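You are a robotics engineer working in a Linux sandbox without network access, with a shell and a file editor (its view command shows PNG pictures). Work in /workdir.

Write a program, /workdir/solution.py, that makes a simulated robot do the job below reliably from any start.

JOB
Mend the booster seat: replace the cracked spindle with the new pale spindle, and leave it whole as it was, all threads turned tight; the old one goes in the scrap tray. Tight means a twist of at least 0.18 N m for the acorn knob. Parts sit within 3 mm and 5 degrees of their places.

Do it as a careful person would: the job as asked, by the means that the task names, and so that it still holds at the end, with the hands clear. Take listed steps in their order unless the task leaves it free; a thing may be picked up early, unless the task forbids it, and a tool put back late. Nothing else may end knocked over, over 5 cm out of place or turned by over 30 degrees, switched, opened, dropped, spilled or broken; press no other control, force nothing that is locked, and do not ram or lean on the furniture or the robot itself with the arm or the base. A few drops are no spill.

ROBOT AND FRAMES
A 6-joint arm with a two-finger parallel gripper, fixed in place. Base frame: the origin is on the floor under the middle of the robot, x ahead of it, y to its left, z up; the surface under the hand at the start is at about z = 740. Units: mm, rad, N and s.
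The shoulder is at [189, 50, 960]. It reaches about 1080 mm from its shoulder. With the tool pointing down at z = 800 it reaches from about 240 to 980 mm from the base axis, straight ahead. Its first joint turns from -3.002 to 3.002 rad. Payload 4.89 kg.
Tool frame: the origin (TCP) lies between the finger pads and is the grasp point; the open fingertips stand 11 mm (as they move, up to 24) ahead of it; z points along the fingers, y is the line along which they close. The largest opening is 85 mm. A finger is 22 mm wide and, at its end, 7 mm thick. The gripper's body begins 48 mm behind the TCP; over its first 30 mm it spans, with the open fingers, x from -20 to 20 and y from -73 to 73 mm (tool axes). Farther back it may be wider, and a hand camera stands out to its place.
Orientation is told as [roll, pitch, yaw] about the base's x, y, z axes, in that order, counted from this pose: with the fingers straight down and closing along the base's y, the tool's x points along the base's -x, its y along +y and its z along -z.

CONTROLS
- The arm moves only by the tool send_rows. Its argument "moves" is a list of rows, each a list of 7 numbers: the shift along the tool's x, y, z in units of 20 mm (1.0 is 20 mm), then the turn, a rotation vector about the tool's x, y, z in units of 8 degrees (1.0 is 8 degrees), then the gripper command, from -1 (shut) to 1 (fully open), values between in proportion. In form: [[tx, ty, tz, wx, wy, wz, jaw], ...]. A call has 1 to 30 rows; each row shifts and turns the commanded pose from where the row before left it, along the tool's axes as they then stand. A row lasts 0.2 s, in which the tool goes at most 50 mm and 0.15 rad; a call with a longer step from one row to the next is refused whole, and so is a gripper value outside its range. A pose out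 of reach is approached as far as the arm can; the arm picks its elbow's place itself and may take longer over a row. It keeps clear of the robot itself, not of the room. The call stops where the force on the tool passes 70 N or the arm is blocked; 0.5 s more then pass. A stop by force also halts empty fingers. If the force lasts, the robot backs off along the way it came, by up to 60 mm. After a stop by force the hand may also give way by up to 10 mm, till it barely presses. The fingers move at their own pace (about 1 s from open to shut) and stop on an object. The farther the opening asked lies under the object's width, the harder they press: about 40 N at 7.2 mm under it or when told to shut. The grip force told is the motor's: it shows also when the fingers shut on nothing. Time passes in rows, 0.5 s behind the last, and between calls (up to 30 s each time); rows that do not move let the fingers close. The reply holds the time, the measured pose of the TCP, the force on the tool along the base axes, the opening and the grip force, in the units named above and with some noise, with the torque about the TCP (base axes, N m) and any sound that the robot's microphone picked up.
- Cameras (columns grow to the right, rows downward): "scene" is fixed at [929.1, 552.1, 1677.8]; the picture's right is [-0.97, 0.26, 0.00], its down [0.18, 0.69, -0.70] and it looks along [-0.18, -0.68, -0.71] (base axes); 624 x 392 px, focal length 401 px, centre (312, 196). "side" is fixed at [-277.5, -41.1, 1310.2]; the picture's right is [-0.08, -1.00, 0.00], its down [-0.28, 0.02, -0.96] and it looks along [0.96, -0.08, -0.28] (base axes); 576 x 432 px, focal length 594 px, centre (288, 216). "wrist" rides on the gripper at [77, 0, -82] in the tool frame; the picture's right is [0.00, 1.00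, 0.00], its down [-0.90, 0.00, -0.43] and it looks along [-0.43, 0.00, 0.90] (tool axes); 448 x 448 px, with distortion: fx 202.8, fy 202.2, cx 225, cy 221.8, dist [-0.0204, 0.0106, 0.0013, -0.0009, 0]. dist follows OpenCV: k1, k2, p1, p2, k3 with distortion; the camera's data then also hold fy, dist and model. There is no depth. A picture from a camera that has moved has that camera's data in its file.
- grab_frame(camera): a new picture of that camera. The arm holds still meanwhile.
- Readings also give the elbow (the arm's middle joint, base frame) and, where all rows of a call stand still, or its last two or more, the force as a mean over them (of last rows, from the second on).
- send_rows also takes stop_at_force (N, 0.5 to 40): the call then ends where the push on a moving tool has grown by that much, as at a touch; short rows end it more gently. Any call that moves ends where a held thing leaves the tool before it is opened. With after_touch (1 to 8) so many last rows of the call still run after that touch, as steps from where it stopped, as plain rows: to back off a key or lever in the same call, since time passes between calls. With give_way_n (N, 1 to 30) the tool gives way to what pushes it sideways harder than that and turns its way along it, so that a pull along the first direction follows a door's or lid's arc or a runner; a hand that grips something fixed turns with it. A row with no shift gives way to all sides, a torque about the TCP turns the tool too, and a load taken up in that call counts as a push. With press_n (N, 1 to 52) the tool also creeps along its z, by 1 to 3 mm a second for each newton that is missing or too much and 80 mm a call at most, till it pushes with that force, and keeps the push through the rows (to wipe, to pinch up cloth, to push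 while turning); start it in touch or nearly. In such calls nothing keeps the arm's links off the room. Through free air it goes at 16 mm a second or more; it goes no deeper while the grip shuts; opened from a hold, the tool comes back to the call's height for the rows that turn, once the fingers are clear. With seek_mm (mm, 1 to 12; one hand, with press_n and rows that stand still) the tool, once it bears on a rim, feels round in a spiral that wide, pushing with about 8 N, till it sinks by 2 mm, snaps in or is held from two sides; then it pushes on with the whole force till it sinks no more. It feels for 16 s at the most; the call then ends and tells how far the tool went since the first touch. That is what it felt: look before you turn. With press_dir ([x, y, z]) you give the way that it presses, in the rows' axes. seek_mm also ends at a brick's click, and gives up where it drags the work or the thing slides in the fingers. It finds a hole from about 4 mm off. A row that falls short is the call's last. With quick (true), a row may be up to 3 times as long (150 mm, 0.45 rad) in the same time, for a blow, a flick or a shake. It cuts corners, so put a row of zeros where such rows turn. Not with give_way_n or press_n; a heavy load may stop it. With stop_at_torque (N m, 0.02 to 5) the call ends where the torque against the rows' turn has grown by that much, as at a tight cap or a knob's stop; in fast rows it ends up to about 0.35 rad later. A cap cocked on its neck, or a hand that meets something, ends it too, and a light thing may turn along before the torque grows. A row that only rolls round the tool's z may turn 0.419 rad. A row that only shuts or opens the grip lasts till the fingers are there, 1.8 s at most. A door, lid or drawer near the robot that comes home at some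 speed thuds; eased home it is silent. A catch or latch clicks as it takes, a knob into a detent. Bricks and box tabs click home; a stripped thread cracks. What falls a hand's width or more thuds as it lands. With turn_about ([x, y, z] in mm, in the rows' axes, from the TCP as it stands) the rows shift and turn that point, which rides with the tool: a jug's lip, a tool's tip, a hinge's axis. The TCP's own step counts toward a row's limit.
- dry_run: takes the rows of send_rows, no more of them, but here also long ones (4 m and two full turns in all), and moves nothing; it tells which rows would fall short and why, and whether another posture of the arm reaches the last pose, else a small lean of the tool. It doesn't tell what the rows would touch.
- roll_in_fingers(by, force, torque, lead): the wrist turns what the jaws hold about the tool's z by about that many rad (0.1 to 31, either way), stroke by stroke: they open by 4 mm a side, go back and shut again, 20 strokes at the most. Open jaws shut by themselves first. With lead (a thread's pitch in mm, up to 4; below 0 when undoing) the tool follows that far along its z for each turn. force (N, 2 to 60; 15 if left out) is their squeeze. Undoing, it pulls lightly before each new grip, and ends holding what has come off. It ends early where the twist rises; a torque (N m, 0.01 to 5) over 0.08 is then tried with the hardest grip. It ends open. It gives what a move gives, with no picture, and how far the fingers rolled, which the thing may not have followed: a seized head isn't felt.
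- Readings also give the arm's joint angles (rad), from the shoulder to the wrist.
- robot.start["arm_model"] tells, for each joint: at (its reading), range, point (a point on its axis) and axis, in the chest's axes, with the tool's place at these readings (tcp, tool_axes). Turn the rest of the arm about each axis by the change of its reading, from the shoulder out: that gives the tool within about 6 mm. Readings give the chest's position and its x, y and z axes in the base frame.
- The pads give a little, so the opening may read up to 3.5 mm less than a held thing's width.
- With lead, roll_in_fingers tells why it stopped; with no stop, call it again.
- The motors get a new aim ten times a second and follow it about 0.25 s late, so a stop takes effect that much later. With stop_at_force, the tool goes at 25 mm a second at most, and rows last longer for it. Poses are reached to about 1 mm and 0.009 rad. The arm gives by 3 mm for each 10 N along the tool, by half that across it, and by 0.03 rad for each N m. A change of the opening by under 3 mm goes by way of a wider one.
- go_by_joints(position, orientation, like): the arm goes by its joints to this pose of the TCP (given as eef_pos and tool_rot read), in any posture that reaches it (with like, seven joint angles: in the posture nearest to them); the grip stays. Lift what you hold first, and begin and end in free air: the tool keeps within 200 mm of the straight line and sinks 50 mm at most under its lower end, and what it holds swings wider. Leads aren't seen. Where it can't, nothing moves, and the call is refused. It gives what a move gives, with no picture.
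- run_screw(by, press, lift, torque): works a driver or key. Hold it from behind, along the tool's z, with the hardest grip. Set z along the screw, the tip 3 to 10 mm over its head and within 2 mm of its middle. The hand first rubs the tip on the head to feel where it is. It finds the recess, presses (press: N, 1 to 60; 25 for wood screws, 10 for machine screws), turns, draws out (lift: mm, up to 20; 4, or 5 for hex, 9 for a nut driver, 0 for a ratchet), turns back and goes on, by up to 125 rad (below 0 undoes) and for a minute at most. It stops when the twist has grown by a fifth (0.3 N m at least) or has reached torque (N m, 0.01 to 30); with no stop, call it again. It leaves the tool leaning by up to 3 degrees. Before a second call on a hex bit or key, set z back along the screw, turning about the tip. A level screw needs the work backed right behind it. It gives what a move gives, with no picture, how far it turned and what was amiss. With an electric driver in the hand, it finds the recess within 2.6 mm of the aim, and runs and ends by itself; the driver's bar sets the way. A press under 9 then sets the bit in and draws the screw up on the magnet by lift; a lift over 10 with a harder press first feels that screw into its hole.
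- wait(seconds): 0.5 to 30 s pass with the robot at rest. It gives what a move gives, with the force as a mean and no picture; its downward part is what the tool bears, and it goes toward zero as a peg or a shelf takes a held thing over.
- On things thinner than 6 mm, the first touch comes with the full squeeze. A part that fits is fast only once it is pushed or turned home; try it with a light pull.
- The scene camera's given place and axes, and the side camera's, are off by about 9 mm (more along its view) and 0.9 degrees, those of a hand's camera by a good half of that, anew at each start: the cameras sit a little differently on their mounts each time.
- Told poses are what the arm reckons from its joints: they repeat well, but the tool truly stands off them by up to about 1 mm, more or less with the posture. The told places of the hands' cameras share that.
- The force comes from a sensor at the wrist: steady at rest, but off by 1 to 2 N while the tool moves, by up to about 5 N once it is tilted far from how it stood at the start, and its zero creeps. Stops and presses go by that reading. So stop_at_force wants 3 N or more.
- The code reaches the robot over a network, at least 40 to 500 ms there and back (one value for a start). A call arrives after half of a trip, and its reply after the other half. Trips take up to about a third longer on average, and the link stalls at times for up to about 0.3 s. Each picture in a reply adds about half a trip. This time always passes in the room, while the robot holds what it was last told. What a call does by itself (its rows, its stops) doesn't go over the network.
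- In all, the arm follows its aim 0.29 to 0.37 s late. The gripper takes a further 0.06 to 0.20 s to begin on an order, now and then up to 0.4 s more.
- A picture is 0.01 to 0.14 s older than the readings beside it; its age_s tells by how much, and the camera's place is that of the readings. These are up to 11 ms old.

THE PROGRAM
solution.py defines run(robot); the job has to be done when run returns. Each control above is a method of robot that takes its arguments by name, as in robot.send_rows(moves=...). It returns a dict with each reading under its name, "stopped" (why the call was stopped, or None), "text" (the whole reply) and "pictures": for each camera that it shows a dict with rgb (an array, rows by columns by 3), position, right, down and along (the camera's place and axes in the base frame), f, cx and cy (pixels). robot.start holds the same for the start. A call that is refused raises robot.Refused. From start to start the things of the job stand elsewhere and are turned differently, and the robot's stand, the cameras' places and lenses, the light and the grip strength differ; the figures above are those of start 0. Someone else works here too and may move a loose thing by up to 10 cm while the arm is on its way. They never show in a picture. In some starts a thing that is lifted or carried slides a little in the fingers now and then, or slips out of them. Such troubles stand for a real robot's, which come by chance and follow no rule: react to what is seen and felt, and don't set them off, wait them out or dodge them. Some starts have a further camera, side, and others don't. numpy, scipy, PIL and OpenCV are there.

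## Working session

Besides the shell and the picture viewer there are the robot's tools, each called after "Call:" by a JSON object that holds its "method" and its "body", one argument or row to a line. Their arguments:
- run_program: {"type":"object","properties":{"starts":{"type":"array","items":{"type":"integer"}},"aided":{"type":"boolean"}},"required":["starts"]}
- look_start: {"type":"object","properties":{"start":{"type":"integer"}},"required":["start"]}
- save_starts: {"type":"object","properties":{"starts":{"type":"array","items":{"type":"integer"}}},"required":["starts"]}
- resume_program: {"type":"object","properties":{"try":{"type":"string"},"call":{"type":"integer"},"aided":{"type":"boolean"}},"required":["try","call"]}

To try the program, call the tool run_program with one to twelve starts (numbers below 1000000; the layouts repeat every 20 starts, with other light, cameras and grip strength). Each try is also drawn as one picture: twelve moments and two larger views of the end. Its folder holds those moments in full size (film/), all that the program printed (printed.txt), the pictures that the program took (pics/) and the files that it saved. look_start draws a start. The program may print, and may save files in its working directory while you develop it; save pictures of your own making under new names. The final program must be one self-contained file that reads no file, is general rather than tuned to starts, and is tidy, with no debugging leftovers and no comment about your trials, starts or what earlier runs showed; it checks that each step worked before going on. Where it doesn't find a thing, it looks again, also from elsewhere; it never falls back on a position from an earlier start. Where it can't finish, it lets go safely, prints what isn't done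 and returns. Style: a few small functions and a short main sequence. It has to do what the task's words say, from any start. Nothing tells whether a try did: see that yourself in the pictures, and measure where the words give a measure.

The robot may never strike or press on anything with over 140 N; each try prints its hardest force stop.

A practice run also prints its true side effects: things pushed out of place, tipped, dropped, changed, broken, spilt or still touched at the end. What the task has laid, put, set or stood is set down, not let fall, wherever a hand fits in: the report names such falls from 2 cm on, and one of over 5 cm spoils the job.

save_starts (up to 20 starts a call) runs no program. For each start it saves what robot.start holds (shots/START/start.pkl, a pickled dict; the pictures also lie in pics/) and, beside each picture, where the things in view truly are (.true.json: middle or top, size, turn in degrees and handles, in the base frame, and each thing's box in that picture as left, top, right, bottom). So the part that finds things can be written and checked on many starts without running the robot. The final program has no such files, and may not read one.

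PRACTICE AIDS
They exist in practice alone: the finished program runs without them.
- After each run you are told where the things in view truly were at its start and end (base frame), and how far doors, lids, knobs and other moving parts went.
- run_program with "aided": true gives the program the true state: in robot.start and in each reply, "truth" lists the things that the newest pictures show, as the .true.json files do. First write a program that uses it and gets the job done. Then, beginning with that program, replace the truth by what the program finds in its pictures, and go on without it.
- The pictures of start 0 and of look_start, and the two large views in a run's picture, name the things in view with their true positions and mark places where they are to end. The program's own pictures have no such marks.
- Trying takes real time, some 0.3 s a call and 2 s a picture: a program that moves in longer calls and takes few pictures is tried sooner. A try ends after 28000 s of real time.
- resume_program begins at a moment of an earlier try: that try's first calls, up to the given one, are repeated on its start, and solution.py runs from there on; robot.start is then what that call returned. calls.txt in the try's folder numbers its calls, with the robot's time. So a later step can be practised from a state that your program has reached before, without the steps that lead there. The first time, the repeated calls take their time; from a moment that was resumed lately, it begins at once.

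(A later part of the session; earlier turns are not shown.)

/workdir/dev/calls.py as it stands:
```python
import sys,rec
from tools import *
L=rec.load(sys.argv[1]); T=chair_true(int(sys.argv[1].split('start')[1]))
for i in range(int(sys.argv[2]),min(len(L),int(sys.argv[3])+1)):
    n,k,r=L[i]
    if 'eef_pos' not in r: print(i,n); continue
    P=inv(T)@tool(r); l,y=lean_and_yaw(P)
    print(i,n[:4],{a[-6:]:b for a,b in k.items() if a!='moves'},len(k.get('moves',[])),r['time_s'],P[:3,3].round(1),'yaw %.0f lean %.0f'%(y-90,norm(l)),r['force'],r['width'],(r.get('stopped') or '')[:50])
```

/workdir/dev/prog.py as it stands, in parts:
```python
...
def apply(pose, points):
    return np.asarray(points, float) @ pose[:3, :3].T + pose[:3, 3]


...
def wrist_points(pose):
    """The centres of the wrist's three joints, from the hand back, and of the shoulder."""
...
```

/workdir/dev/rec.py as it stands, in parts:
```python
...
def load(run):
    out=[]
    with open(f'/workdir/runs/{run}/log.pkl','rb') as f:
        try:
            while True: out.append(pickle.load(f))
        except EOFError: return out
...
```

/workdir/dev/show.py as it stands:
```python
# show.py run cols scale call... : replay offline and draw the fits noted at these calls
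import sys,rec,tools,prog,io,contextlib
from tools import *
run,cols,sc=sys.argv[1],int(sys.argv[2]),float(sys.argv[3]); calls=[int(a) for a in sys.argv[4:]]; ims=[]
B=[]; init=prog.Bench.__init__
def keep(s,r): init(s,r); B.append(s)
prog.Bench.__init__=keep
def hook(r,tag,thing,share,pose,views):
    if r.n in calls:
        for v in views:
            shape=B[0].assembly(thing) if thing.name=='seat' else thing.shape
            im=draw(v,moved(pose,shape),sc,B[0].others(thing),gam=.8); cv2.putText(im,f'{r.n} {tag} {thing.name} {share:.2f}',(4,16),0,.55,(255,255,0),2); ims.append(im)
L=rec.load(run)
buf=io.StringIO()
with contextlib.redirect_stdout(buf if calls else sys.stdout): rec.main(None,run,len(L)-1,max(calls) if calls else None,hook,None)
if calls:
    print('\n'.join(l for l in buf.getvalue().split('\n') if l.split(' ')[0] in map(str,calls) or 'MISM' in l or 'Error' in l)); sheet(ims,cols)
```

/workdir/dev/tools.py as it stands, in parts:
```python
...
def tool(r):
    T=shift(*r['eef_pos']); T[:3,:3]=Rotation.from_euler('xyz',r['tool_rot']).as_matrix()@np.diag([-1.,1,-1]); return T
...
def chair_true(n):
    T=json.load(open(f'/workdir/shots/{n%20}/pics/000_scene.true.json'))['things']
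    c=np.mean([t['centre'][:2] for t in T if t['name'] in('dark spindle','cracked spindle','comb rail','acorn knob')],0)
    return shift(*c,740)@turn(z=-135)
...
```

Call:
{"method": "run_program", "body": {
  "starts": [14,15,18,19,21,22,23,24,25,26,27,28]
}}

```text
start 14: the program ran to its end; ended at 975 s after 561 calls; force stops 0; side effects: none; picture: runs/023_start14/film.png
truly, at the start (base frame, mm): dark spindle middle [800.0, -216.0, 875.0], turned -135.0 degrees; pale spindle middle [666.0, -479.0, 825.0], turned -132.0 degrees; dark spindle middle [740.0, -275.0, 875.0], turned -135.0 degrees; dark spindle middle [711.0, -305.0, 875.0], turned -135.0 degrees; comb rail middle [755.0, -260.0, 964.0], turned -135.0 degrees; acorn knob middle [829.0, -186.0, 986.0], turned -135.0 degrees; acorn knob middle [681.0, -334.0, 986.0], turned -135.0 degrees; cracked spindle middle [770.0, -245.0, 875.0], turned -135.0 degrees; scrap top [962.0, -28.0, 744.0], turned -133.0 degrees; booster seat middle [699.0, -204.0, 860.0], turned -135.0 degrees
truly, at the end (base frame, mm): dark spindle middle [814.0, -213.0, 875.0], turned -137.0 degrees; pale spindle middle [785.0, -244.0, 875.0], turned -119.0 degrees; dark spindle middle [756.0, -274.0, 875.0], turned -134.0 degrees; dark spindle middle [727.0, -305.0, 875.0], turned -134.0 degrees; comb rail middle [500.0, -478.0, 751.0], turned 141.0 degrees; acorn knob middle [575.0, -390.0, 757.0], turned 12.0 degrees; acorn knob middle [496.0, -350.0, 757.0], turned 28.0 degrees; cracked spindle middle [968.0, -28.0, 752.0], turned 137.0 degrees; scrap top [962.0, -28.0, 744.0], turned -133.0 degrees; spindle stand middle [666.0, -479.0, 752.0], turned -132.0 degrees; booster seat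 middle [713.0, -205.0, 860.0], turned -134.0 degrees
est press of base, trunk or arm so far: 77 N'] 
 # 531 send_rows  ['hardest press of base, trunk or arm so far: 77 N'] 
 # 532 send_rows  ['hardest press of base, trunk or arm so far: 77 N'] 
 # 533 send_rows  ['hardest press of base, trunk or arm so far: 77 N'] 
 # 534 send_rows stopped in row 2: the force on the tool changed by as much as was asked; the commanded pos ['hardest press of base, trunk or arm so far: 77 N'] 
 # 536 send_rows  ['hardest press of base, trunk or arm so far: 77 N'] 
 # 537 send_rows  ['hardest press of base, trunk or arm so far: 77 N'] 
 # 538 send_rows  ['hardest press of base, trunk or arm so far: 77 N'] 
 # 539 send_rows  ['hardest press of base, trunk or arm so far: 77 N'] 
 # 540 send_rows stopped in row 1: the force on the tool changed by as much as was asked; the commanded pos ['hardest press of base, trunk or arm so far: 77 N'] 
 # 542 send_rows  ['hardest press of base, trunk or arm so far: 77 N'] 
 # 543 send_rows  ['hardest press of base, trunk or arm so far: 77 N'] 
 # 544 send_rows  ['hardest press of base, trunk or arm so far: 77 N'] 
 # 545 send_rows  ['hardest press of base, trunk or arm so far: 77 N'] 
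 # 546 send_rows stopped in row 2: the force on the tool changed by as much as was asked; the commanded pos ['hardest press of base, trunk or arm so far: 77 N'] 
 # 548 send_rows  ['hardest press of base, trunk or arm so far: 77 N'] 
put_on_rail: the rail does not go into its place
 # 549 send_rows  ['hardest press of base, trunk or arm so far: 77 N'] 
 # 550 send_rows  ['hardest press of base, trunk or arm so far: 77 N'] 
 # 551 send_rows  ['hardest press of base, trunk or arm so far: 77 N'] 
 # 552 send_rows  ['hardest press of base, trunk or arm so far: 77 N'] 
 # 553 send_rows  ['hardest press of base, trunk or arm so far: 77 N'] 
 # 554 send_rows  ['hardest press of base, trunk or arm so far: 77 N'] 
 # 556 send_rows  ['hardest press of base, trunk or arm so far: 77 N'] 
 # 557 send_rows  ['hardest press of base, trunk or arm so far: 77 N'] 
 # 558 send_rows  ['hardest press of base, trunk or arm so far: 77 N'] 
 # 559 send_rows stopped in row 1: the force on the tool changed by as much as was asked; the commanded pos ['hardest press of base, trunk or arm so far: 77 N'] 
 # 560 send_rows  ['hardest press of base, trunk or arm so far: 77 N'] 
 # 561 send_rows  ['hardest press of base, trunk or arm so far: 77 N'] 
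Not done: put on rail, screw on left knob, screw on right knob, check the seat
calls 561 real 1320

start 15: the program ran to its end; ended at 806 s after 359 calls; force stops 0; side effects: none; picture: runs/023_start15/film.png
truly, at the start (base frame, mm): dark spindle middle [800.0, -286.0, 875.0], turned -135.0 degrees; pale spindle middle [478.0, -399.0, 825.0], turned -152.0 degrees; dark spindle middle [740.0, -346.0, 875.0], turned -135.0 degrees; dark spindle middle [711.0, -375.0, 875.0], turned -135.0 degrees; comb rail middle [755.0, -331.0, 964.0], turned -135.0 degrees; acorn knob middle [829.0, -257.0, 986.0], turned -135.0 degrees; acorn knob middle [681.0, -405.0, 986.0], turned -135.0 degrees; cracked spindle middle [770.0, -316.0, 875.0], turned -135.0 degrees; scrap top [962.0, -99.0, 744.0], turned -133.0 degrees
truly, at the end (base frame, mm): dark spindle middle [800.0, -286.0, 875.0], turned -135.0 degrees; pale spindle middle [770.0, -316.0, 875.0], turned -152.0 degrees; dark spindle middle [741.0, -346.0, 875.0], turned -135.0 degrees; dark spindle middle [711.0, -376.0, 875.0], turned -135.0 degrees; comb rail middle [756.0, -331.0, 964.0], turned -135.0 degrees; acorn knob middle [830.0, -256.0, 986.0], turned 89.0 degrees; acorn knob middle [682.0, -405.0, 986.0], turned 153.0 degrees; cracked spindle middle [961.0, -99.0, 752.0], turned 137.0 degrees; scrap top [962.0, -99.0, 744.0], turned -133.0 degrees; booster seat middle [700.0, -275.0, 860.0], turned -135.0 degrees; scrap tray middle [962.0, -99.0, 752.0], turned -133.0 degrees; spindle stand middle [478.0, -399.0, 752.0], turned -152.0 degrees
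The seat is mended and the cracked spindle lies in the tray.
calls 359 real 1062

start 18: the program ran to its end; ended at 770 s after 354 calls; force stops 0; side effects: none; picture: runs/023_start18/film.png
truly, at the start (base frame, mm): dark spindle middle [800.0, -145.0, 875.0], turned -135.0 degrees; pale spindle middle [458.0, -270.0, 825.0], turned -139.0 degrees; dark spindle middle [740.0, -204.0, 875.0], turned -135.0 degrees; dark spindle middle [711.0, -234.0, 875.0], turned -135.0 degrees; comb rail middle [755.0, -190.0, 964.0], turned -135.0 degrees; acorn knob middle [829.0, -115.0, 986.0], turned -135.0 degrees; acorn knob middle [681.0, -264.0, 986.0], turned -135.0 degrees; cracked spindle middle [770.0, -175.0, 875.0], turned -135.0 degrees; scrap top [962.0, 42.0, 744.0], turned -133.0 degrees; booster seat middle [699.0, -134.0, 860.0], turned -135.0 degrees; spindle stand middle [458.0, -270.0, 752.0], turned -139.0 degrees
truly, at the end (base frame, mm): dark spindle middle [799.0, -147.0, 875.0], turned -135.0 degrees; pale spindle middle [769.0, -176.0, 875.0], turned -140.0 degrees; dark spindle middle [739.0, -206.0, 875.0], turned -135.0 degrees; dark spindle middle [709.0, -235.0, 875.0], turned -135.0 degrees; comb rail middle [754.0, -191.0, 964.0], turned -136.0 degrees; acorn knob middle [829.0, -118.0, 986.0], turned 74.0 degrees; acorn knob middle [679.0, -265.0, 986.0], turned 153.0 degrees; cracked spindle middle [959.0, 46.0, 752.0], turned 134.0 degrees; scrap top [960.0, 44.0, 744.0], turned -134.0 degrees; booster seat middle [699.0, -135.0, 860.0], turned -135.0 degrees; scrap tray middle [960.0, 44.0, 752.0], turned -134.0 degrees; spindle stand middle [458.0, -270.0, 752.0], turned -139.0 degrees
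The seat is mended and the cracked spindle lies in the tray.
calls 354 real 1053

start 19: the program ran to its end; ended at 583 s after 303 calls; force stops 0; side effects: none; picture: runs/023_start19/film.png
truly, at the start (base frame, mm): dark spindle middle [729.0, -286.0, 875.0], turned -135.0 degrees; pale spindle middle [480.0, -453.0, 825.0], turned -104.0 degrees; dark spindle middle [670.0, -346.0, 875.0], turned -135.0 degrees; dark spindle middle [640.0, -375.0, 875.0], turned -135.0 degrees; comb rail middle [685.0, -331.0, 964.0], turned -135.0 degrees; acorn knob middle [759.0, -257.0, 986.0], turned -135.0 degrees; acorn knob middle [610.0, -405.0, 986.0], turned -135.0 degrees; cracked spindle middle [699.0, -316.0, 875.0], turned -135.0 degrees; scrap top [891.0, -99.0, 744.0], turned -133.0 degrees
truly, at the end (base frame, mm): dark spindle middle [729.0, -287.0, 875.0], turned -135.0 degrees; pale spindle middle [586.0, -330.0, 822.0], turned -36.0 degrees; dark spindle middle [669.0, -346.0, 875.0], turned -135.0 degrees; dark spindle middle [639.0, -375.0, 875.0], turned -135.0 degrees; comb rail middle [415.0, -602.0, 765.0], turned 180.0 degrees; acorn knob middle [614.0, -531.0, 757.0], turned 11.0 degrees; acorn knob middle [364.0, -429.0, 757.0], turned 29.0 degrees; cracked spindle middle [890.0, -99.0, 752.0], turned 136.0 degrees; scrap top [891.0, -99.0, 744.0], turned -133.0 degrees; booster seat middle [628.0, -275.0, 860.0], turned -135.0 degrees; spindle stand middle [480.0, -453.0, 752.0], turned -104.0 degrees; scrap tray middle [891.0, -99.0, 752.0], turned -133.0 degrees
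 # 207 send_rows stopped in row 2: the held thing left the tool; the commanded pose is now the measured one ['heard: thud'] 
insert_new_spindle: stopped in row 2: the held thing left the tool; the commanded pose is now the measured one
insert_new_spindle: the new spindle was not found
insert_new_spindle: the new spindle was not found
insert_new_spindle: the new spindle was not found
insert_new_spindle: the new spindle is not where it was
 # 287 send_rows  ['out of reach, approached as far as the arm can: row 2 (row 2: joint 3 at its end (1 is at the shoulder); short'] 
insert_new_spindle: the new spindle is not where it was
Not done: insert new spindle, put on rail, screw on left knob, screw on right knob, check the seat
calls 303 real 726

start 21: the program ran to its end; ended at 871 s after 405 calls; force stops 0; side effects: none; picture: runs/023_start21/film.png
truly, at the start (base frame, mm): dark spindle middle [694.0, -180.0, 875.0], turned -135.0 degrees; pale spindle middle [396.0, -358.0, 825.0], turned -102.0 degrees; dark spindle middle [634.0, -240.0, 875.0], turned -135.0 degrees; dark spindle middle [605.0, -269.0, 875.0], turned -135.0 degrees; comb rail middle [649.0, -225.0, 964.0], turned -135.0 degrees; acorn knob middle [723.0, -150.0, 986.0], turned -135.0 degrees; acorn knob middle [575.0, -299.0, 986.0], turned -135.0 degrees; cracked spindle middle [664.0, -210.0, 875.0], turned -135.0 degrees; scrap top [856.0, 7.0, 744.0], turned -133.0 degrees
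truly, at the end (base frame, mm): dark spindle middle [692.0, -182.0, 875.0], turned -136.0 degrees; pale spindle middle [662.0, -211.0, 875.0], turned -102.0 degrees; dark spindle middle [632.0, -240.0, 875.0], turned -136.0 degrees; dark spindle middle [602.0, -270.0, 875.0], turned -136.0 degrees; comb rail middle [647.0, -225.0, 964.0], turned -136.0 degrees; acorn knob middle [722.0, -152.0, 986.0], turned 159.0 degrees; acorn knob middle [572.0, -299.0, 986.0], turned 151.0 degrees; cracked spindle middle [854.0, 7.0, 752.0], turned -43.0 degrees; scrap top [856.0, 7.0, 744.0], turned -133.0 degrees; booster seat middle [592.0, -169.0, 860.0], turned -136.0 degrees; scrap tray middle [856.0, 7.0, 752.0], turned -133.0 degrees; spindle stand middle [396.0, -358.0, 752.0], turned -102.0 degrees
put_on_rail: the rail does not go into its place
The seat is mended and the cracked spindle lies in the tray.
calls 405 real 1191

start 22: the program ran to its end; ended at 842 s after 362 calls; force stops 0; side effects: none; picture: runs/023_start22/film.png
truly, at the start (base frame, mm): dark spindle middle [800.0, -216.0, 875.0], turned -135.0 degrees; pale spindle middle [591.0, -393.0, 825.0], turned -123.0 degrees; dark spindle middle [740.0, -275.0, 875.0], turned -135.0 degrees; dark spindle middle [711.0, -305.0, 875.0], turned -135.0 degrees; comb rail middle [755.0, -260.0, 964.0], turned -135.0 degrees; acorn knob middle [829.0, -186.0, 986.0], turned -135.0 degrees; acorn knob middle [681.0, -334.0, 986.0], turned -135.0 degrees; cracked spindle middle [770.0, -245.0, 875.0], turned -135.0 degrees; scrap top [962.0, -28.0, 744.0], turned -133.0 degrees
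truly, at the end (base frame, mm): dark spindle middle [800.0, -214.0, 875.0], turned -134.0 degrees; pale spindle middle [771.0, -244.0, 875.0], turned -123.0 degrees; dark spindle middle [742.0, -274.0, 875.0], turned -134.0 degrees; dark spindle middle [712.0, -304.0, 875.0], turned -134.0 degrees; comb rail middle [756.0, -258.0, 964.0], turned -134.0 degrees; acorn knob middle [830.0, -184.0, 986.0], turned 162.0 degrees; acorn knob middle [683.0, -334.0, 986.0], turned 149.0 degrees; cracked spindle middle [959.0, -24.0, 752.0], turned 135.0 degrees; scrap top [961.0, -27.0, 744.0], turned -133.0 degrees; booster seat middle [700.0, -203.0, 860.0], turned -134.0 degrees; scrap tray middle [961.0, -27.0, 752.0], turned -133.0 degrees; spindle stand middle [591.0, -393.0, 752.0], turned -123.0 degrees
The seat is mended and the cracked spindle lies in the tray.
calls 362 real 1097

start 23: the program ran to its end; ended at 882 s after 359 calls; force stops 0; side effects: none; picture: runs/023_start23/film.png
truly, at the start (base frame, mm): dark spindle middle [694.0, -251.0, 875.0], turned -135.0 degrees; pale spindle middle [451.0, -463.0, 825.0], turned -120.0 degrees; dark spindle middle [634.0, -310.0, 875.0], turned -135.0 degrees; dark spindle middle [605.0, -340.0, 875.0], turned -135.0 degrees; comb rail middle [649.0, -295.0, 964.0], turned -135.0 degrees; acorn knob middle [723.0, -221.0, 986.0], turned -135.0 degrees; acorn knob middle [575.0, -370.0, 986.0], turned -135.0 degrees; cracked spindle middle [664.0, -281.0, 875.0], turned -135.0 degrees; scrap top [856.0, -63.0, 744.0], turned -133.0 degrees
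truly, at the end (base frame, mm): dark spindle middle [694.0, -250.0, 875.0], turned -135.0 degrees; pale spindle middle [664.0, -280.0, 875.0], turned -121.0 degrees; dark spindle middle [635.0, -310.0, 875.0], turned -135.0 degrees; dark spindle middle [605.0, -340.0, 875.0], turned -135.0 degrees; comb rail middle [650.0, -295.0, 964.0], turned -135.0 degrees; acorn knob middle [724.0, -220.0, 986.0], turned 151.0 degrees; acorn knob middle [576.0, -369.0, 986.0], turned 150.0 degrees; cracked spindle middle [859.0, -67.0, 752.0], turned -43.0 degrees; scrap top [856.0, -64.0, 744.0], turned -133.0 degrees; booster seat middle [594.0, -239.0, 860.0], turned -135.0 degrees; scrap tray middle [856.0, -64.0, 752.0], turned -133.0 degrees; spindle stand middle [451.0, -463.0, 752.0], turned -120.0 degrees
The seat is mended and the cracked spindle lies in the tray.
calls 359 real 1120

start 24: the program ran to its end; ended at 779 s after 361 calls; force stops 0; side effects: none; picture: runs/023_start24/film.png
truly, at the start (base frame, mm): dark spindle middle [729.0, -145.0, 875.0], turned -135.0 degrees; pale spindle middle [503.0, -442.0, 825.0], turned -137.0 degrees; dark spindle middle [670.0, -204.0, 875.0], turned -135.0 degrees; dark spindle middle [640.0, -234.0, 875.0], turned -135.0 degrees; comb rail middle [685.0, -189.0, 964.0], turned -135.0 degrees; acorn knob middle [759.0, -115.0, 986.0], turned -135.0 degrees; acorn knob middle [610.0, -264.0, 986.0], turned -135.0 degrees; cracked spindle middle [699.0, -175.0, 875.0], turned -135.0 degrees; scrap top [891.0, 43.0, 744.0], turned -133.0 degrees
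truly, at the end (base frame, mm): dark spindle middle [730.0, -145.0, 875.0], turned -135.0 degrees; pale spindle middle [700.0, -175.0, 875.0], turned -148.0 degrees; dark spindle middle [671.0, -205.0, 875.0], turned -135.0 degrees; dark spindle middle [641.0, -235.0, 875.0], turned -135.0 degrees; comb rail middle [686.0, -190.0, 964.0], turned -135.0 degrees; acorn knob middle [759.0, -115.0, 986.0], turned 150.0 degrees; acorn knob middle [612.0, -265.0, 986.0], turned 150.0 degrees; cracked spindle middle [890.0, 48.0, 752.0], turned -45.0 degrees; scrap top [889.0, 45.0, 744.0], turned -132.0 degrees; booster seat middle [630.0, -134.0, 860.0], turned -135.0 degrees; scrap tray middle [889.0, 45.0, 752.0], turned -132.0 degrees
The seat is mended and the cracked spindle lies in the tray.
calls 361 real 1102

start 25: the program ran to its end; ended at 844 s after 359 calls; force stops 0; side effects: none; picture: runs/023_start25/film.png
truly, at the start (base frame, mm): dark spindle middle [800.0, -216.0, 875.0], turned -135.0 degrees; pale spindle middle [583.0, -485.0, 825.0], turned -127.0 degrees; dark spindle middle [740.0, -275.0, 875.0], turned -135.0 degrees; dark spindle middle [711.0, -305.0, 875.0], turned -135.0 degrees; comb rail middle [755.0, -260.0, 964.0], turned -135.0 degrees; acorn knob middle [829.0, -186.0, 986.0], turned -135.0 degrees; acorn knob middle [681.0, -334.0, 986.0], turned -135.0 degrees; cracked spindle middle [770.0, -245.0, 875.0], turned -135.0 degrees; scrap top [962.0, -28.0, 744.0], turned -133.0 degrees
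truly, at the end (base frame, mm): dark spindle middle [801.0, -216.0, 875.0], turned -135.0 degrees; pale spindle middle [771.0, -245.0, 875.0], turned -126.0 degrees; dark spindle middle [741.0, -275.0, 875.0], turned -135.0 degrees; dark spindle middle [711.0, -305.0, 875.0], turned -135.0 degrees; comb rail middle [756.0, -260.0, 964.0], turned -135.0 degrees; acorn knob middle [830.0, -186.0, 986.0], turned 156.0 degrees; acorn knob middle [682.0, -334.0, 986.0], turned 153.0 degrees; cracked spindle middle [960.0, -28.0, 752.0], turned 135.0 degrees; scrap top [962.0, -28.0, 744.0], turned -133.0 degrees; booster seat middle [700.0, -204.0, 860.0], turned -135.0 degrees; scrap tray middle [962.0, -28.0, 752.0], turned -133.0 degrees
The seat is mended and the cracked spindle lies in the tray.
calls 359 real 1103

start 26: the program ran to its end; ended at 846 s after 360 calls; force stops 0; side effects: none; picture: runs/023_start26/film.png
truly, at the start (base frame, mm): dark spindle middle [623.0, -180.0, 875.0], turned -135.0 degrees; pale spindle middle [457.0, -397.0, 825.0], turned -162.0 degrees; dark spindle middle [564.0, -240.0, 875.0], turned -135.0 degrees; dark spindle middle [534.0, -269.0, 875.0], turned -135.0 degrees; comb rail middle [578.0, -225.0, 964.0], turned -135.0 degrees; acorn knob middle [653.0, -150.0, 986.0], turned -135.0 degrees; acorn knob middle [504.0, -299.0, 986.0], turned -135.0 degrees; cracked spindle middle [593.0, -210.0, 875.0], turned -135.0 degrees; scrap top [785.0, 7.0, 744.0], turned -133.0 degrees; spindle stand middle [457.0, -397.0, 752.0], turned -162.0 degrees; booster seat middle [523.0, -169.0, 860.0], turned -135.0 degrees
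truly, at the end (base frame, mm): dark spindle middle [624.0, -180.0, 875.0], turned -135.0 degrees; pale spindle middle [594.0, -210.0, 875.0], turned -162.0 degrees; dark spindle middle [565.0, -240.0, 875.0], turned -135.0 degrees; dark spindle middle [535.0, -270.0, 875.0], turned -135.0 degrees; comb rail middle [580.0, -225.0, 964.0], turned -135.0 degrees; acorn knob middle [653.0, -151.0, 986.0], turned -14.0 degrees; acorn knob middle [506.0, -300.0, 986.0], turned -170.0 degrees; cracked spindle middle [786.0, 8.0, 752.0], turned -42.0 degrees; scrap top [785.0, 7.0, 744.0], turned -133.0 degrees; booster seat middle [523.0, -170.0, 860.0], turned -135.0 degrees; scrap tray middle [785.0, 7.0, 752.0], turned -133.0 degrees; spindle stand middle [458.0, -397.0, 752.0], turned -162.0 degrees; leaflet middle [908.0, -234.0, 873.0], turned -137.0 degrees
The seat is mended and the cracked spindle lies in the tray.
calls 360 real 1123

start 27: the program ran to its end; ended at 790 s after 360 calls; force stops 0; side effects: none; picture: runs/023_start27/film.png
truly, at the start (base frame, mm): dark spindle middle [729.0, -286.0, 875.0], turned -135.0 degrees; pale spindle middle [660.0, -505.0, 825.0], turned -155.0 degrees; dark spindle middle [670.0, -346.0, 875.0], turned -135.0 degrees; dark spindle middle [640.0, -375.0, 875.0], turned -135.0 degrees; comb rail middle [685.0, -331.0, 964.0], turned -135.0 degrees; acorn knob middle [759.0, -257.0, 986.0], turned -135.0 degrees; acorn knob middle [610.0, -405.0, 986.0], turned -135.0 degrees; cracked spindle middle [699.0, -316.0, 875.0], turned -135.0 degrees; scrap top [891.0, -99.0, 744.0], turned -133.0 degrees
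truly, at the end (base frame, mm): dark spindle middle [730.0, -285.0, 875.0], turned -135.0 degrees; pale spindle middle [701.0, -315.0, 875.0], turned 159.0 degrees; dark spindle middle [671.0, -345.0, 875.0], turned -135.0 degrees; dark spindle middle [641.0, -375.0, 875.0], turned -135.0 degrees; comb rail middle [686.0, -330.0, 964.0], turned -135.0 degrees; acorn knob middle [760.0, -255.0, 986.0], turned 154.0 degrees; acorn knob middle [612.0, -405.0, 986.0], turned 84.0 degrees; cracked spindle middle [894.0, -100.0, 752.0], turned 137.0 degrees; scrap top [891.0, -99.0, 744.0], turned -133.0 degrees; booster seat middle [630.0, -274.0, 860.0], turned -135.0 degrees; scrap tray middle [891.0, -99.0, 752.0], turned -133.0 degrees; spindle stand middle [660.0, -505.0, 752.0], turned -155.0 degrees
The seat is mended and the cracked spindle lies in the tray.
calls 360 real 1043

start 28: the program ran to its end; ended at 955 s after 422 calls; force stops 0; side effects: none; picture: runs/023_start28/film.png
truly, at the start (base frame, mm): dark spindle middle [658.0, -216.0, 875.0], turned -135.0 degrees; pale spindle middle [462.0, -399.0, 825.0], turned -149.0 degrees; dark spindle middle [599.0, -275.0, 875.0], turned -135.0 degrees; dark spindle middle [569.0, -305.0, 875.0], turned -135.0 degrees; comb rail middle [614.0, -260.0, 964.0], turned -135.0 degrees; acorn knob middle [688.0, -186.0, 986.0], turned -135.0 degrees; acorn knob middle [540.0, -334.0, 986.0], turned -135.0 degrees; cracked spindle middle [629.0, -245.0, 875.0], turned -135.0 degrees; scrap top [820.0, -28.0, 744.0], turned -133.0 degrees
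truly, at the end (base frame, mm): dark spindle middle [658.0, -217.0, 875.0], turned -135.0 degrees; pale spindle middle [628.0, -246.0, 875.0], turned -149.0 degrees; dark spindle middle [598.0, -276.0, 875.0], turned -135.0 degrees; dark spindle middle [569.0, -306.0, 875.0], turned -135.0 degrees; comb rail middle [613.0, -261.0, 964.0], turned -135.0 degrees; acorn knob middle [687.0, -187.0, 986.0], turned 10.0 degrees; acorn knob middle [539.0, -336.0, 986.0], turned 33.0 degrees; cracked spindle middle [820.0, -26.0, 752.0], turned -42.0 degrees; scrap top [820.0, -28.0, 744.0], turned -133.0 degrees; booster seat middle [557.0, -206.0, 860.0], turned -135.0 degrees; scrap tray middle [820.0, -28.0, 752.0], turned -133.0 degrees; spindle stand middle [462.0, -399.0, 752.0], turned -149.0 degrees; leaflet middle [969.0, -206.0, 873.0], turned -150.0 degrees
put_on_rail: the rail is not between the fingers
put_on_rail: the rail is not between the fingers
put_on_rail: the rail is not where it was
put_on_rail: the rail is not between the fingers
put_on_rail: the rail is not between the fingers
The seat is mended and the cracked spindle lies in the tray.
calls 422 real 1239
```

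```bash
cd /workdir/dev; for s in 14; do echo "=== $s"; grep -v "hardest press of base" ../runs/023_start$s/printed.txt | head -20; grep -n "hardest press" ../runs/023_start$s/printed.txt | head -2;  awk '$1>125 && $1<300' ../runs/023_start$s/notes.txt | cut -c1-130 | head -70; done
```

```text
=== 14
 # 175 send_rows stopped in row 2: the force on the tool changed by as much as was asked; the commanded pos ['the forearm leant on something, up to 21 N'] 
 # 177 send_rows  ['the forearm leant on something, up to 5 N'] 
insert_new_spindle: the new spindle does not go into its place
 # 275 send_rows stopped in row 8: the held thing left the tool; the commanded pose is now the measured one [] 
put_on_rail: stopped in row 8: the held thing left the tool; the commanded pose is now the measured one
put_on_rail: the rail does not go into its place
put_on_rail: the rail does not go into its place
put_on_rail: the rail does not go into its place
put_on_rail: the rail does not go into its place
put_on_rail: the rail does not go into its place
Not done: put on rail, screw on left knob, screw on right knob, check the seat
calls 561 real 1320
6: # 310 send_rows stopped in row 2: the force on the tool changed by as much as was asked; the commanded pos ['the forearm leant on something, up to 66 N', 'hardest press of base, trunk or arm so far: 57 N'] 
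7: # 312 send_rows  ['the forearm leant on something, up to 15 N', 'hardest press of base, trunk or arm so far: 57 N'] 
127 275s lowered left knob 0.82 
133 285s track seat 0.90 
138 291s track seat 0.93 
141 297s hold 0.97 rail 0.95  [0.  0.5 0. ]
141 297s track seat 1.00 
144 312s hold 0.97 rail 0.92  [-0.  -0.5 -0. ]
148 317s lowered rail 0.48 
155 333s track seat 0.88 
160 340s track seat 0.78 
167 354s hold 0.87 cracked spindle 0.87  [-4.2  1.5  4.2]
170 358s hold 0.87 cracked spindle 0.83  [-0.  -0.7 -0. ]
170 358s find 0.56 tray 0.95 
170 358s room tray 0.00  [-99.   20.  -99.   20.  -99.   -4.6  20.   20.  -99.  -99. ]
173 372s hold 0.86 cracked spindle 0.87  [0.  0.3 0. ]
173 372s track tray 0.99 
176 376s hold 0.65 cracked spindle 0.66  [-0.   6.6 -0. ]
176 376s track tray 0.60 
182 389s track tray 0.76 
182 389s in tray  1408.00 
186 396s find 0.67 new spindle 0.96 
186 396s room new spindle 0.00  [ 20.  20.  20.  20.  20.  20.  20. -99.]
186 396s room new spindle 0.00  [20. 20.]
194 416s track new spindle 0.78 
198 421s track new spindle 0.95 
205 439s hold 0.84 new spindle 0.72  [-0.  -4.9 -0. ]
205 439s track seat 0.79 
209 444s lowered new spindle 8.51 
210 444s hold 0.69 new spindle 0.61  [ 0.   0.4 -0. ]
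210 444s track seat 0.84 
210 444s mate new spindle 0.00  [-0.2 -0.7  8.1]
215 451s lowered new spindle 8.34 
216 451s hold 0.75 new spindle 0.71  [ 0. -3.  0.]
216 451s track seat 0.83 
216 451s mate new spindle 0.00  [ 0.2  2.  11.4]
221 458s lowered new spindle 11.48 
222 458s hold 0.66 new spindle 0.62  [ 0.  -0.7 -0. ]
222 458s track seat 0.85 
222 458s mate new spindle 0.00  [ 0.2 -0.7 12.2]
227 464s lowered new spindle 12.20 
228 464s hold 0.73 new spindle 0.73  [0.8 0.3 3. ]
228 464s track seat 0.83 
228 464s mate new spindle 0.00  [-1.6 -7.7 12.1]
233 471s lowered new spindle 11.79 
234 471s hold 0.62 new spindle 0.51  [ 0.  -0.6 -0. ]
234 471s track seat 0.85 
234 471s mate new spindle 0.00  [ 1.   0.3 12.3]
239 478s lowered new spindle 13.04 
240 478s hold 0.77 new spindle 0.77  [-0.4  0.8  4.4]
240 478s track seat 0.83 
240 478s mate new spindle 0.00  [ 0.4 -5.8 12.6]
245 484s lowered new spindle 11.68 
246 484s hold 0.85 new spindle 0.72  [-0.   2.4  0. ]
246 484s track seat 0.86 
246 484s mate new spindle 0.00  [ 0.5 -1.2  9.3]
254 502s hold 0.79 new spindle 0.80  [ 0.   4.6 -0. ]
254 502s track seat 0.81 
258 507s lowered new spindle 4.68 
259 507s hold 0.78 new spindle 0.78  [ 0.   3.7 -0. ]
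259 507s track seat 0.87 
259 507s mate new spindle 0.00  [1.2 0.8 1. ]
266 521s find 0.86 rail 0.96 
266 521s room rail 0.00  [20. 20.]
269 524s track rail 0.96 
273 529s track rail 0.92 
280 541s find 0.65 seat 0.88 
285 551s find 0.48 rail 0.36 
285 551s find 0.18 rail 0.34 
285 551s find 0.24 rail 0.39 
285 551s find 0.50 rail 0.38 
285 551s find 0.14 rail 0.33 
```

View /workdir/runs/023_start14/film.png

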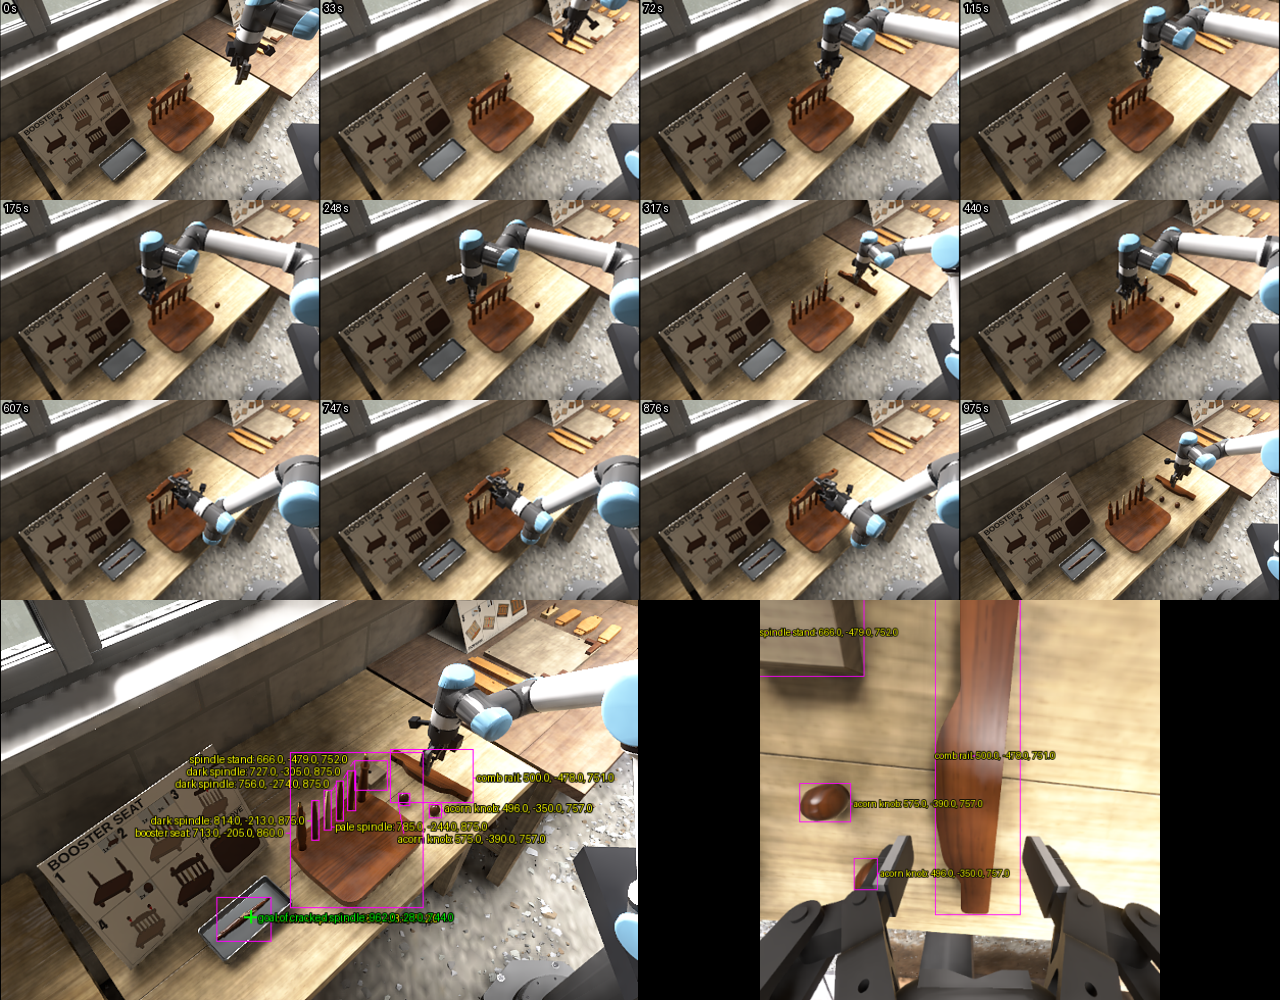

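```bash
cd /workdir/dev; python3 calls.py 023_start14 170 178 | cut -c1-150; python3 calls.py 023_start14 272 277| cut -c1-150;  python3 calls.py 023_start14 303 313| cut -c1-150; awk '$1>=285 && $1<320' ../runs/023_start14/notes.txt | cut -c1-100 | tail -14
grep -l "leant" ../runs/02[0-3]_*/printed.txt; grep -h "leant" ../runs/022_*/printed.txt | cut -c1-200 | head
python3 - <<'E'
import rec
from tools import *
L=rec.load('023_start14'); T=chair_true(14)
print(json.dumps(L[0][2]['arm_model'])[:1500])
for i in (175,310):
    r=L[i][2]; P=tool(r); print(i,r['joint angles'],'elbow',r['elbow'],apply(inv(T),r['elbow']))
    print([apply(inv(T),p).round() for p in wrist_points(P)])
E
```

```text
170 grab_frame
171 send {} 14 361.5 [-271.3  -17.5  341.9] yaw -88 lean 16 [0.8, -0.4, 1.2] 13.2 
172 send {'_force': 12} 7 372.1 [-271.7  -17.3  103.1] yaw -88 lean 16 [1.3, -0.6, 1.2] 13.2 
173 grab_frame
174 send {} 3 373.8 [-272.   -16.    63.4] yaw -88 lean 16 [1.4, -0.5, 1.0] 13.2 
175 send {'_force': 3} 2 376.3 [-272.4  -15.3   30.1] yaw -88 lean 16 [1.0, -0.9, 1.6] 13.2 stopped in row 2: the force on the tool changed by
176 grab_frame
177 send {} 1 377.8 [-271.7  -15.9   29.8] yaw -88 lean 16 [0.8, 0.1, 0.5] 25.1 
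178 send {} 3 379.2 [-255.6  -15.    87.4] yaw -88 lean 16 [1.3, -0.7, 0.7] 25.1 
272 send {'_force': 5} 1 528.9 [382.1 -13.1  44.8] yaw 4 lean 0 [-0.2, -0.5, 1.5] 42.1 
273 grab_frame
274 send {} 1 531.1 [382.  -13.1  45. ] yaw 4 lean 0 [-1.3, 0.3, 7.0] 21.9 
275 send {} 8 533.3 [381.8 -13.2 287.9] yaw 4 lean 0 [0.2, -0.7, 0.8] 0.0 stopped in row 8: the held thing left the tool; th
276 send {} 1 534.3 [381.7 -13.1 286.6] yaw 4 lean 0 [0.6, -1.0, 1.3] 0.0 
277 send {} 1 535.7 [381.7 -13.1 286.6] yaw 4 lean 0 [0.5, -1.0, 1.4] 14.0 
303 send {'_force': 12} 5 596.5 [ -1.1 -54.6 300.2] yaw 90 lean 90 [2.8, -1.2, -1.0] 50.0 
304 grab_frame
305 send {} 3 598.2 [  0.6 -11.  294.2] yaw 90 lean 90 [2.9, -0.7, -1.2] 50.0 
306 grab_frame
307 send {} 2 599.7 [ -1.2 -10.6 274.5] yaw -270 lean 90 [2.9, -1.7, -0.5] 50.0 
308 send {} 2 600.9 [ -0.  -10.7 271.6] yaw 90 lean 90 [2.8, -1.0, -1.2] 50.0 
309 send {} 2 602.1 [ -0.4 -11.4 269.8] yaw -270 lean 90 [2.6, -1.6, -1.0] 50.0 
310 send {'_force': 5} 2 604.5 [ -0.8 -10.4 240.2] yaw 90 lean 90 [2.3, -1.6, -0.9] 50.0 stopped in row 2: the force on the tool changed by
311 grab_frame
312 send {'_force': 15} 1 607.0 [ -1.1 -10.4 273.8] yaw 90 lean 90 [2.6, -1.4, -1.9] 50.0 
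313 send {} 2 608.2 [ -1.8 -11.2 274.6] yaw 90 lean 90 [2.9, -1.8, -1.6] 50.0 
294 568s track rail 0.96 
298 573s track rail 0.97 
304 596s hold 0.90 rail 0.95  [-0.   0.6  0. ]
304 596s track seat 0.69 
306 598s hold 0.94 rail 0.94  [-0.  -0.4  0. ]
306 598s track seat 0.64 
310 604s lowered rail 16.44 
311 604s hold 0.93 rail 0.95  [-0.  0. -0.]
311 604s track seat 0.61 
311 604s mate rail 0.00  [-0.6  0.6 16.4]
316 613s lowered rail 15.64 
317 613s hold 0.96 rail 0.96  [-0.   0.2  0. ]
317 613s track seat 0.58 
317 613s mate rail 0.00  [-2.7  2.3 15.6]
../runs/023_start14/printed.txt
{"at": [-0.6168, -0.01379, 0.0, 1.5235, 1.51146, 1.57027, -0.6168], "range": [[-2.96706, 2.96706], [-1.65806, 1.95477], [0.0, 0.0], [0.03491, 2.86234], [-1.15192, 4.76475], [-2.96706, 2.96706], [-3.05433, 3.05433]], "point": [[60.0, 0.0, 0.0], [139.8, 112.6, 0.0], [139.8, 112.6, 0.0], [59.3, 9.1, 425.0], [378.4, -217.2, 448.9], [451.9, -113.6, 448.9], [533.6, -171.5, 349.0]], "axis": [[0.0, 0.0, 1.0], [0.5784, 0.8157, 0.0], [0.0, 0.0, 0.0], [0.5784, 0.8157, 0.0], [-0.5784, -0.8157, 0.0], [-0.8157, 0.5784, -0.0016], [0.0016, -0.0005, -1.0]], "slides": [false, false, false, false, false, false, false], "tcp": [533.9, -171.6, 207.0], "tool_axes": [[-1.0, -0.0001, -0.0016], [-0.0001, 1.0, -0.0005], [0.0016, -0.0005, -1.0]]}
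175 [-0.288, 1.082, 0.0, 0.935, 2.142, 1.319, 2.053] elbow [422.0, -100.1, 1159.0] [ 122.4  -348.73  419.  ]
[array([-206.,  -12.,  263.]), array([-158.,  -99.,  250.]), array([-47., -38., 250.]), array([ 308., -675.,  220.])]
310 [-0.414, 0.887, 0.0, 1.785, 4.246, 1.944, -1.569] elbow [363.9, -126.1, 1229.1] [ 181.87 -371.43  489.1 ]
[array([  -1., -252.,  239.]), array([  -1., -252.,  139.]), array([ 117., -206.,  139.]), array([ 308., -675.,  220.])]
```

```bash
cd /workdir/dev; for s in 21 28; do echo "=== $s"; awk '$1>200' ../runs/023_start$s/notes.txt | grep -v "track seat\|inspect\|room" | cut -c1-100 | head -42; done
```

```text
=== 21
206 440s hold 0.85 new spindle 0.89  [ 0.   0.8 -0. ]
210 447s lowered new spindle -0.35 
211 447s hold 0.90 new spindle 0.79  [0.  0.4 0. ]
211 447s mate new spindle 0.00  [-0.4  1.2 -0.7]
218 461s find 0.86 rail 0.97 
221 465s track rail 0.98 
225 470s track rail 0.99 
229 477s hold 0.99 rail 0.92  [-0.   0.4  0. ]
231 479s hold 0.98 rail 0.99  [ 0.   0.3 -0. ]
235 486s lowered rail 8.54 
236 486s hold 0.98 rail 0.98  [0.  0.2 0. ]
236 486s mate rail 0.00  [0.  0.6 8.4]
241 495s lowered rail 25.98 
242 495s hold 0.96 rail 0.99  [-0.  -0.1 -0. ]
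242 495s mate rail 0.00  [-0.6  0.5 26.1]
247 503s lowered rail 25.05 
248 503s hold 0.97 rail 0.99  [ 0.  -0.3 -0. ]
248 503s mate rail 0.00  [ 1.  -0.2 25.3]
253 512s lowered rail 9.80 
254 512s hold 0.99 rail 0.93  [0.  0.1 0. ]
254 512s mate rail 0.00  [0.5 0.  9.7]
259 521s lowered rail 25.25 
260 521s hold 0.97 rail 0.94  [0.  0.3 0. ]
260 521s mate rail 0.00  [ 0.5  0.4 24.9]
265 529s lowered rail 28.32 
266 529s hold 0.97 rail 0.98  [-0.  -0.3  0. ]
266 529s mate rail 0.00  [-2.7  0.3 28.6]
271 537s lowered rail 24.51 
272 537s hold 0.98 rail 0.96  [ 0.  -0.1  0. ]
272 537s mate rail 0.00  [ 1.8  0.4 24.6]
277 544s hold 0.95 rail 0.96  [0.  0.6 0. ]
279 546s hold 0.97 rail 0.99  [-0.   0.2 -0. ]
283 554s lowered rail -0.95 
284 554s hold 0.98 rail 0.99  [-0.  -0.6 -0. ]
284 554s mate rail 0.00  [-0.3  0.6 -0.3]
291 568s find 0.88 left knob 1.00 
295 574s track left knob 0.88 
299 579s track left knob 0.92 
304 587s hold 0.78 left knob 0.71  [ 0.   0.3 -0. ]
306 590s hold 0.84 left knob 0.78  [-0.   0.5  0. ]
310 596s lowered left knob 5.32 
312 600s hold 0.84 left knob 0.81  [ 0.  -0.6 -0. ]
=== 28
204 459s hold 0.88 new spindle 0.92  [0.  1.4 0. ]
208 465s lowered new spindle -2.11 
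209 465s hold 0.88 new spindle 0.86  [ 0.  -0.6  0. ]
209 465s mate new spindle 0.00  [ 0.1  0.5 -1.5]
216 480s find 0.75 rail 0.66 
219 484s track rail 0.63 
223 489s track rail 0.65 
230 500s find 0.74 rail 0.55 
233 505s track rail 0.50 
237 510s track rail 0.51 
244 522s find 0.72 rail 0.50 
247 526s track rail 0.49 
252 534s find 0.74 rail 0.98 
255 538s find 0.74 rail 0.62 
258 542s track rail 0.63 
262 548s track rail 0.61 
269 558s find 0.72 rail 0.65 
272 563s track rail 0.67 
276 568s track rail 0.64 
283 579s find 0.74 rail 0.97 
286 583s track rail 0.95 
290 588s track rail 0.96 
294 596s hold 0.99 rail 0.99  [ 0.  -0.8 -0. ]
296 598s hold 0.99 rail 0.98  [ 0.   0.2 -0. ]
300 606s lowered rail 0.06 
301 606s hold 0.98 rail 0.94  [-0.  0. -0.]
301 606s mate rail 0.00  [ 0.  -0.5  0.1]
308 620s find 0.85 left knob 1.00 
312 625s track left knob 1.00 
316 630s track left knob 0.82 
321 640s hold 0.54 left knob 0.82  [-0.  0.  0.]
323 643s hold 0.82 left knob 0.68  [ 0.  -0.4 -0. ]
327 649s lowered left knob 10.83 
329 653s hold 0.81 left knob 0.83  [-0.   0.2 -0. ]
329 653s mate left knob 0.00  [-0.2 -0.2  5.2]
356 771s turns left knob 6.44 
362 781s find 0.87 right knob 1.00 
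366 793s track right knob 0.96 
370 798s track right knob 0.85 
375 806s hold 0.70 right knob 0.74  [-0.  -0.5  0. ]
377 809s hold 0.86 right knob 0.87  [0.  0.2 0. ]
381 815s lowered right knob 9.97 
```

```bash
cd /workdir/dev; time python3 show.py 023_start28 3 1 216 219 223 252 255 283 | cut -c1-100; cp ../v/m.png ../v/m28.png; awk '$1>195' ../runs/023_start19/notes.txt | grep -v "find 0.[012]" | cut -c1-80 | head -30; python3 calls.py 023_start19 203 208 | cut -c1-140
```

```text
216 480s find 0.75 rail 0.66 
216 480s room rail 0.00  [20. 20.]
219 484s track rail 0.63 
223 489s track rail 0.65 
252 534s find 0.74 rail 0.98 
255 538s find 0.74 rail 0.62 
255 538s room rail 0.00  [20. 20.]
283 579s find 0.74 rail 0.97 
283 579s room rail 0.00  [20. 20.]
198 418s track new spindle 0.80 
202 423s track new spindle 0.96 
212 441s find 0.61 seat 0.90 
220 450s home new spindle 0.15 
222 452s find 0.40 new spindle 0.34 
222 452s find 0.40 new spindle 0.34 
224 455s find 0.41 new spindle 0.40 
224 455s find 0.42 new spindle 0.34 
226 459s find 0.32 new spindle 0.29 
226 459s find 0.43 new spindle 0.35 
226 459s find 0.43 new spindle 0.42 
237 476s home new spindle 0.15 
239 478s find 0.40 new spindle 0.41 
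239 478s find 0.40 new spindle 0.31 
241 481s find 0.41 new spindle 0.33 
241 481s find 0.42 new spindle 0.30 
243 485s find 0.32 new spindle 0.30 
243 485s find 0.42 new spindle 0.37 
243 485s find 0.43 new spindle 0.31 
254 502s home new spindle 0.13 
256 504s find 0.40 new spindle 0.42 
256 504s find 0.40 new spindle 0.36 
258 507s find 0.42 new spindle 0.38 
258 507s find 0.42 new spindle 0.38 
260 512s find 0.32 new spindle 0.29 
260 512s find 0.43 new spindle 0.37 
260 512s find 0.43 new spindle 0.35 
271 528s home new spindle 0.13 
273 530s find 0.40 new spindle 0.37 
273 530s find 0.40 new spindle 0.37 
203 send {} 1 425.0 [232.2 -59.  144.4] yaw 1 lean 0 [-0.6, 0.2, 0.7] 12.6 
204 send {'_force': 8} 1 426.6 [232.3 -59.6 167.1] yaw 1 lean 0 [-0.7, 0.2, 0.1] 12.6 
205 send {} 8 429.0 [231.9 -59.6 411.4] yaw 1 lean 0 [-0.8, 0.6, -0.1] 12.6 
206 send {} 8 431.4 [-19.2 -61.4 411.4] yaw -0 lean 0 [-0.4, 0.4, 0.5] 12.6 
207 send {'_force': 12} 6 434.6 [-18.9 -61.  357. ] yaw -0 lean 0 [-1.2, 0.2, 0.2] 0.0 stopped in row 2: the held thing left the tool; th
208 send {} 1 435.6 [-18.9 -61.1 356.9] yaw -0 lean 0 [-0.9, 0.6, 0.3] 0.0 
real	0m8.809s
user	0m8.385s
sys	0m0.346s
```

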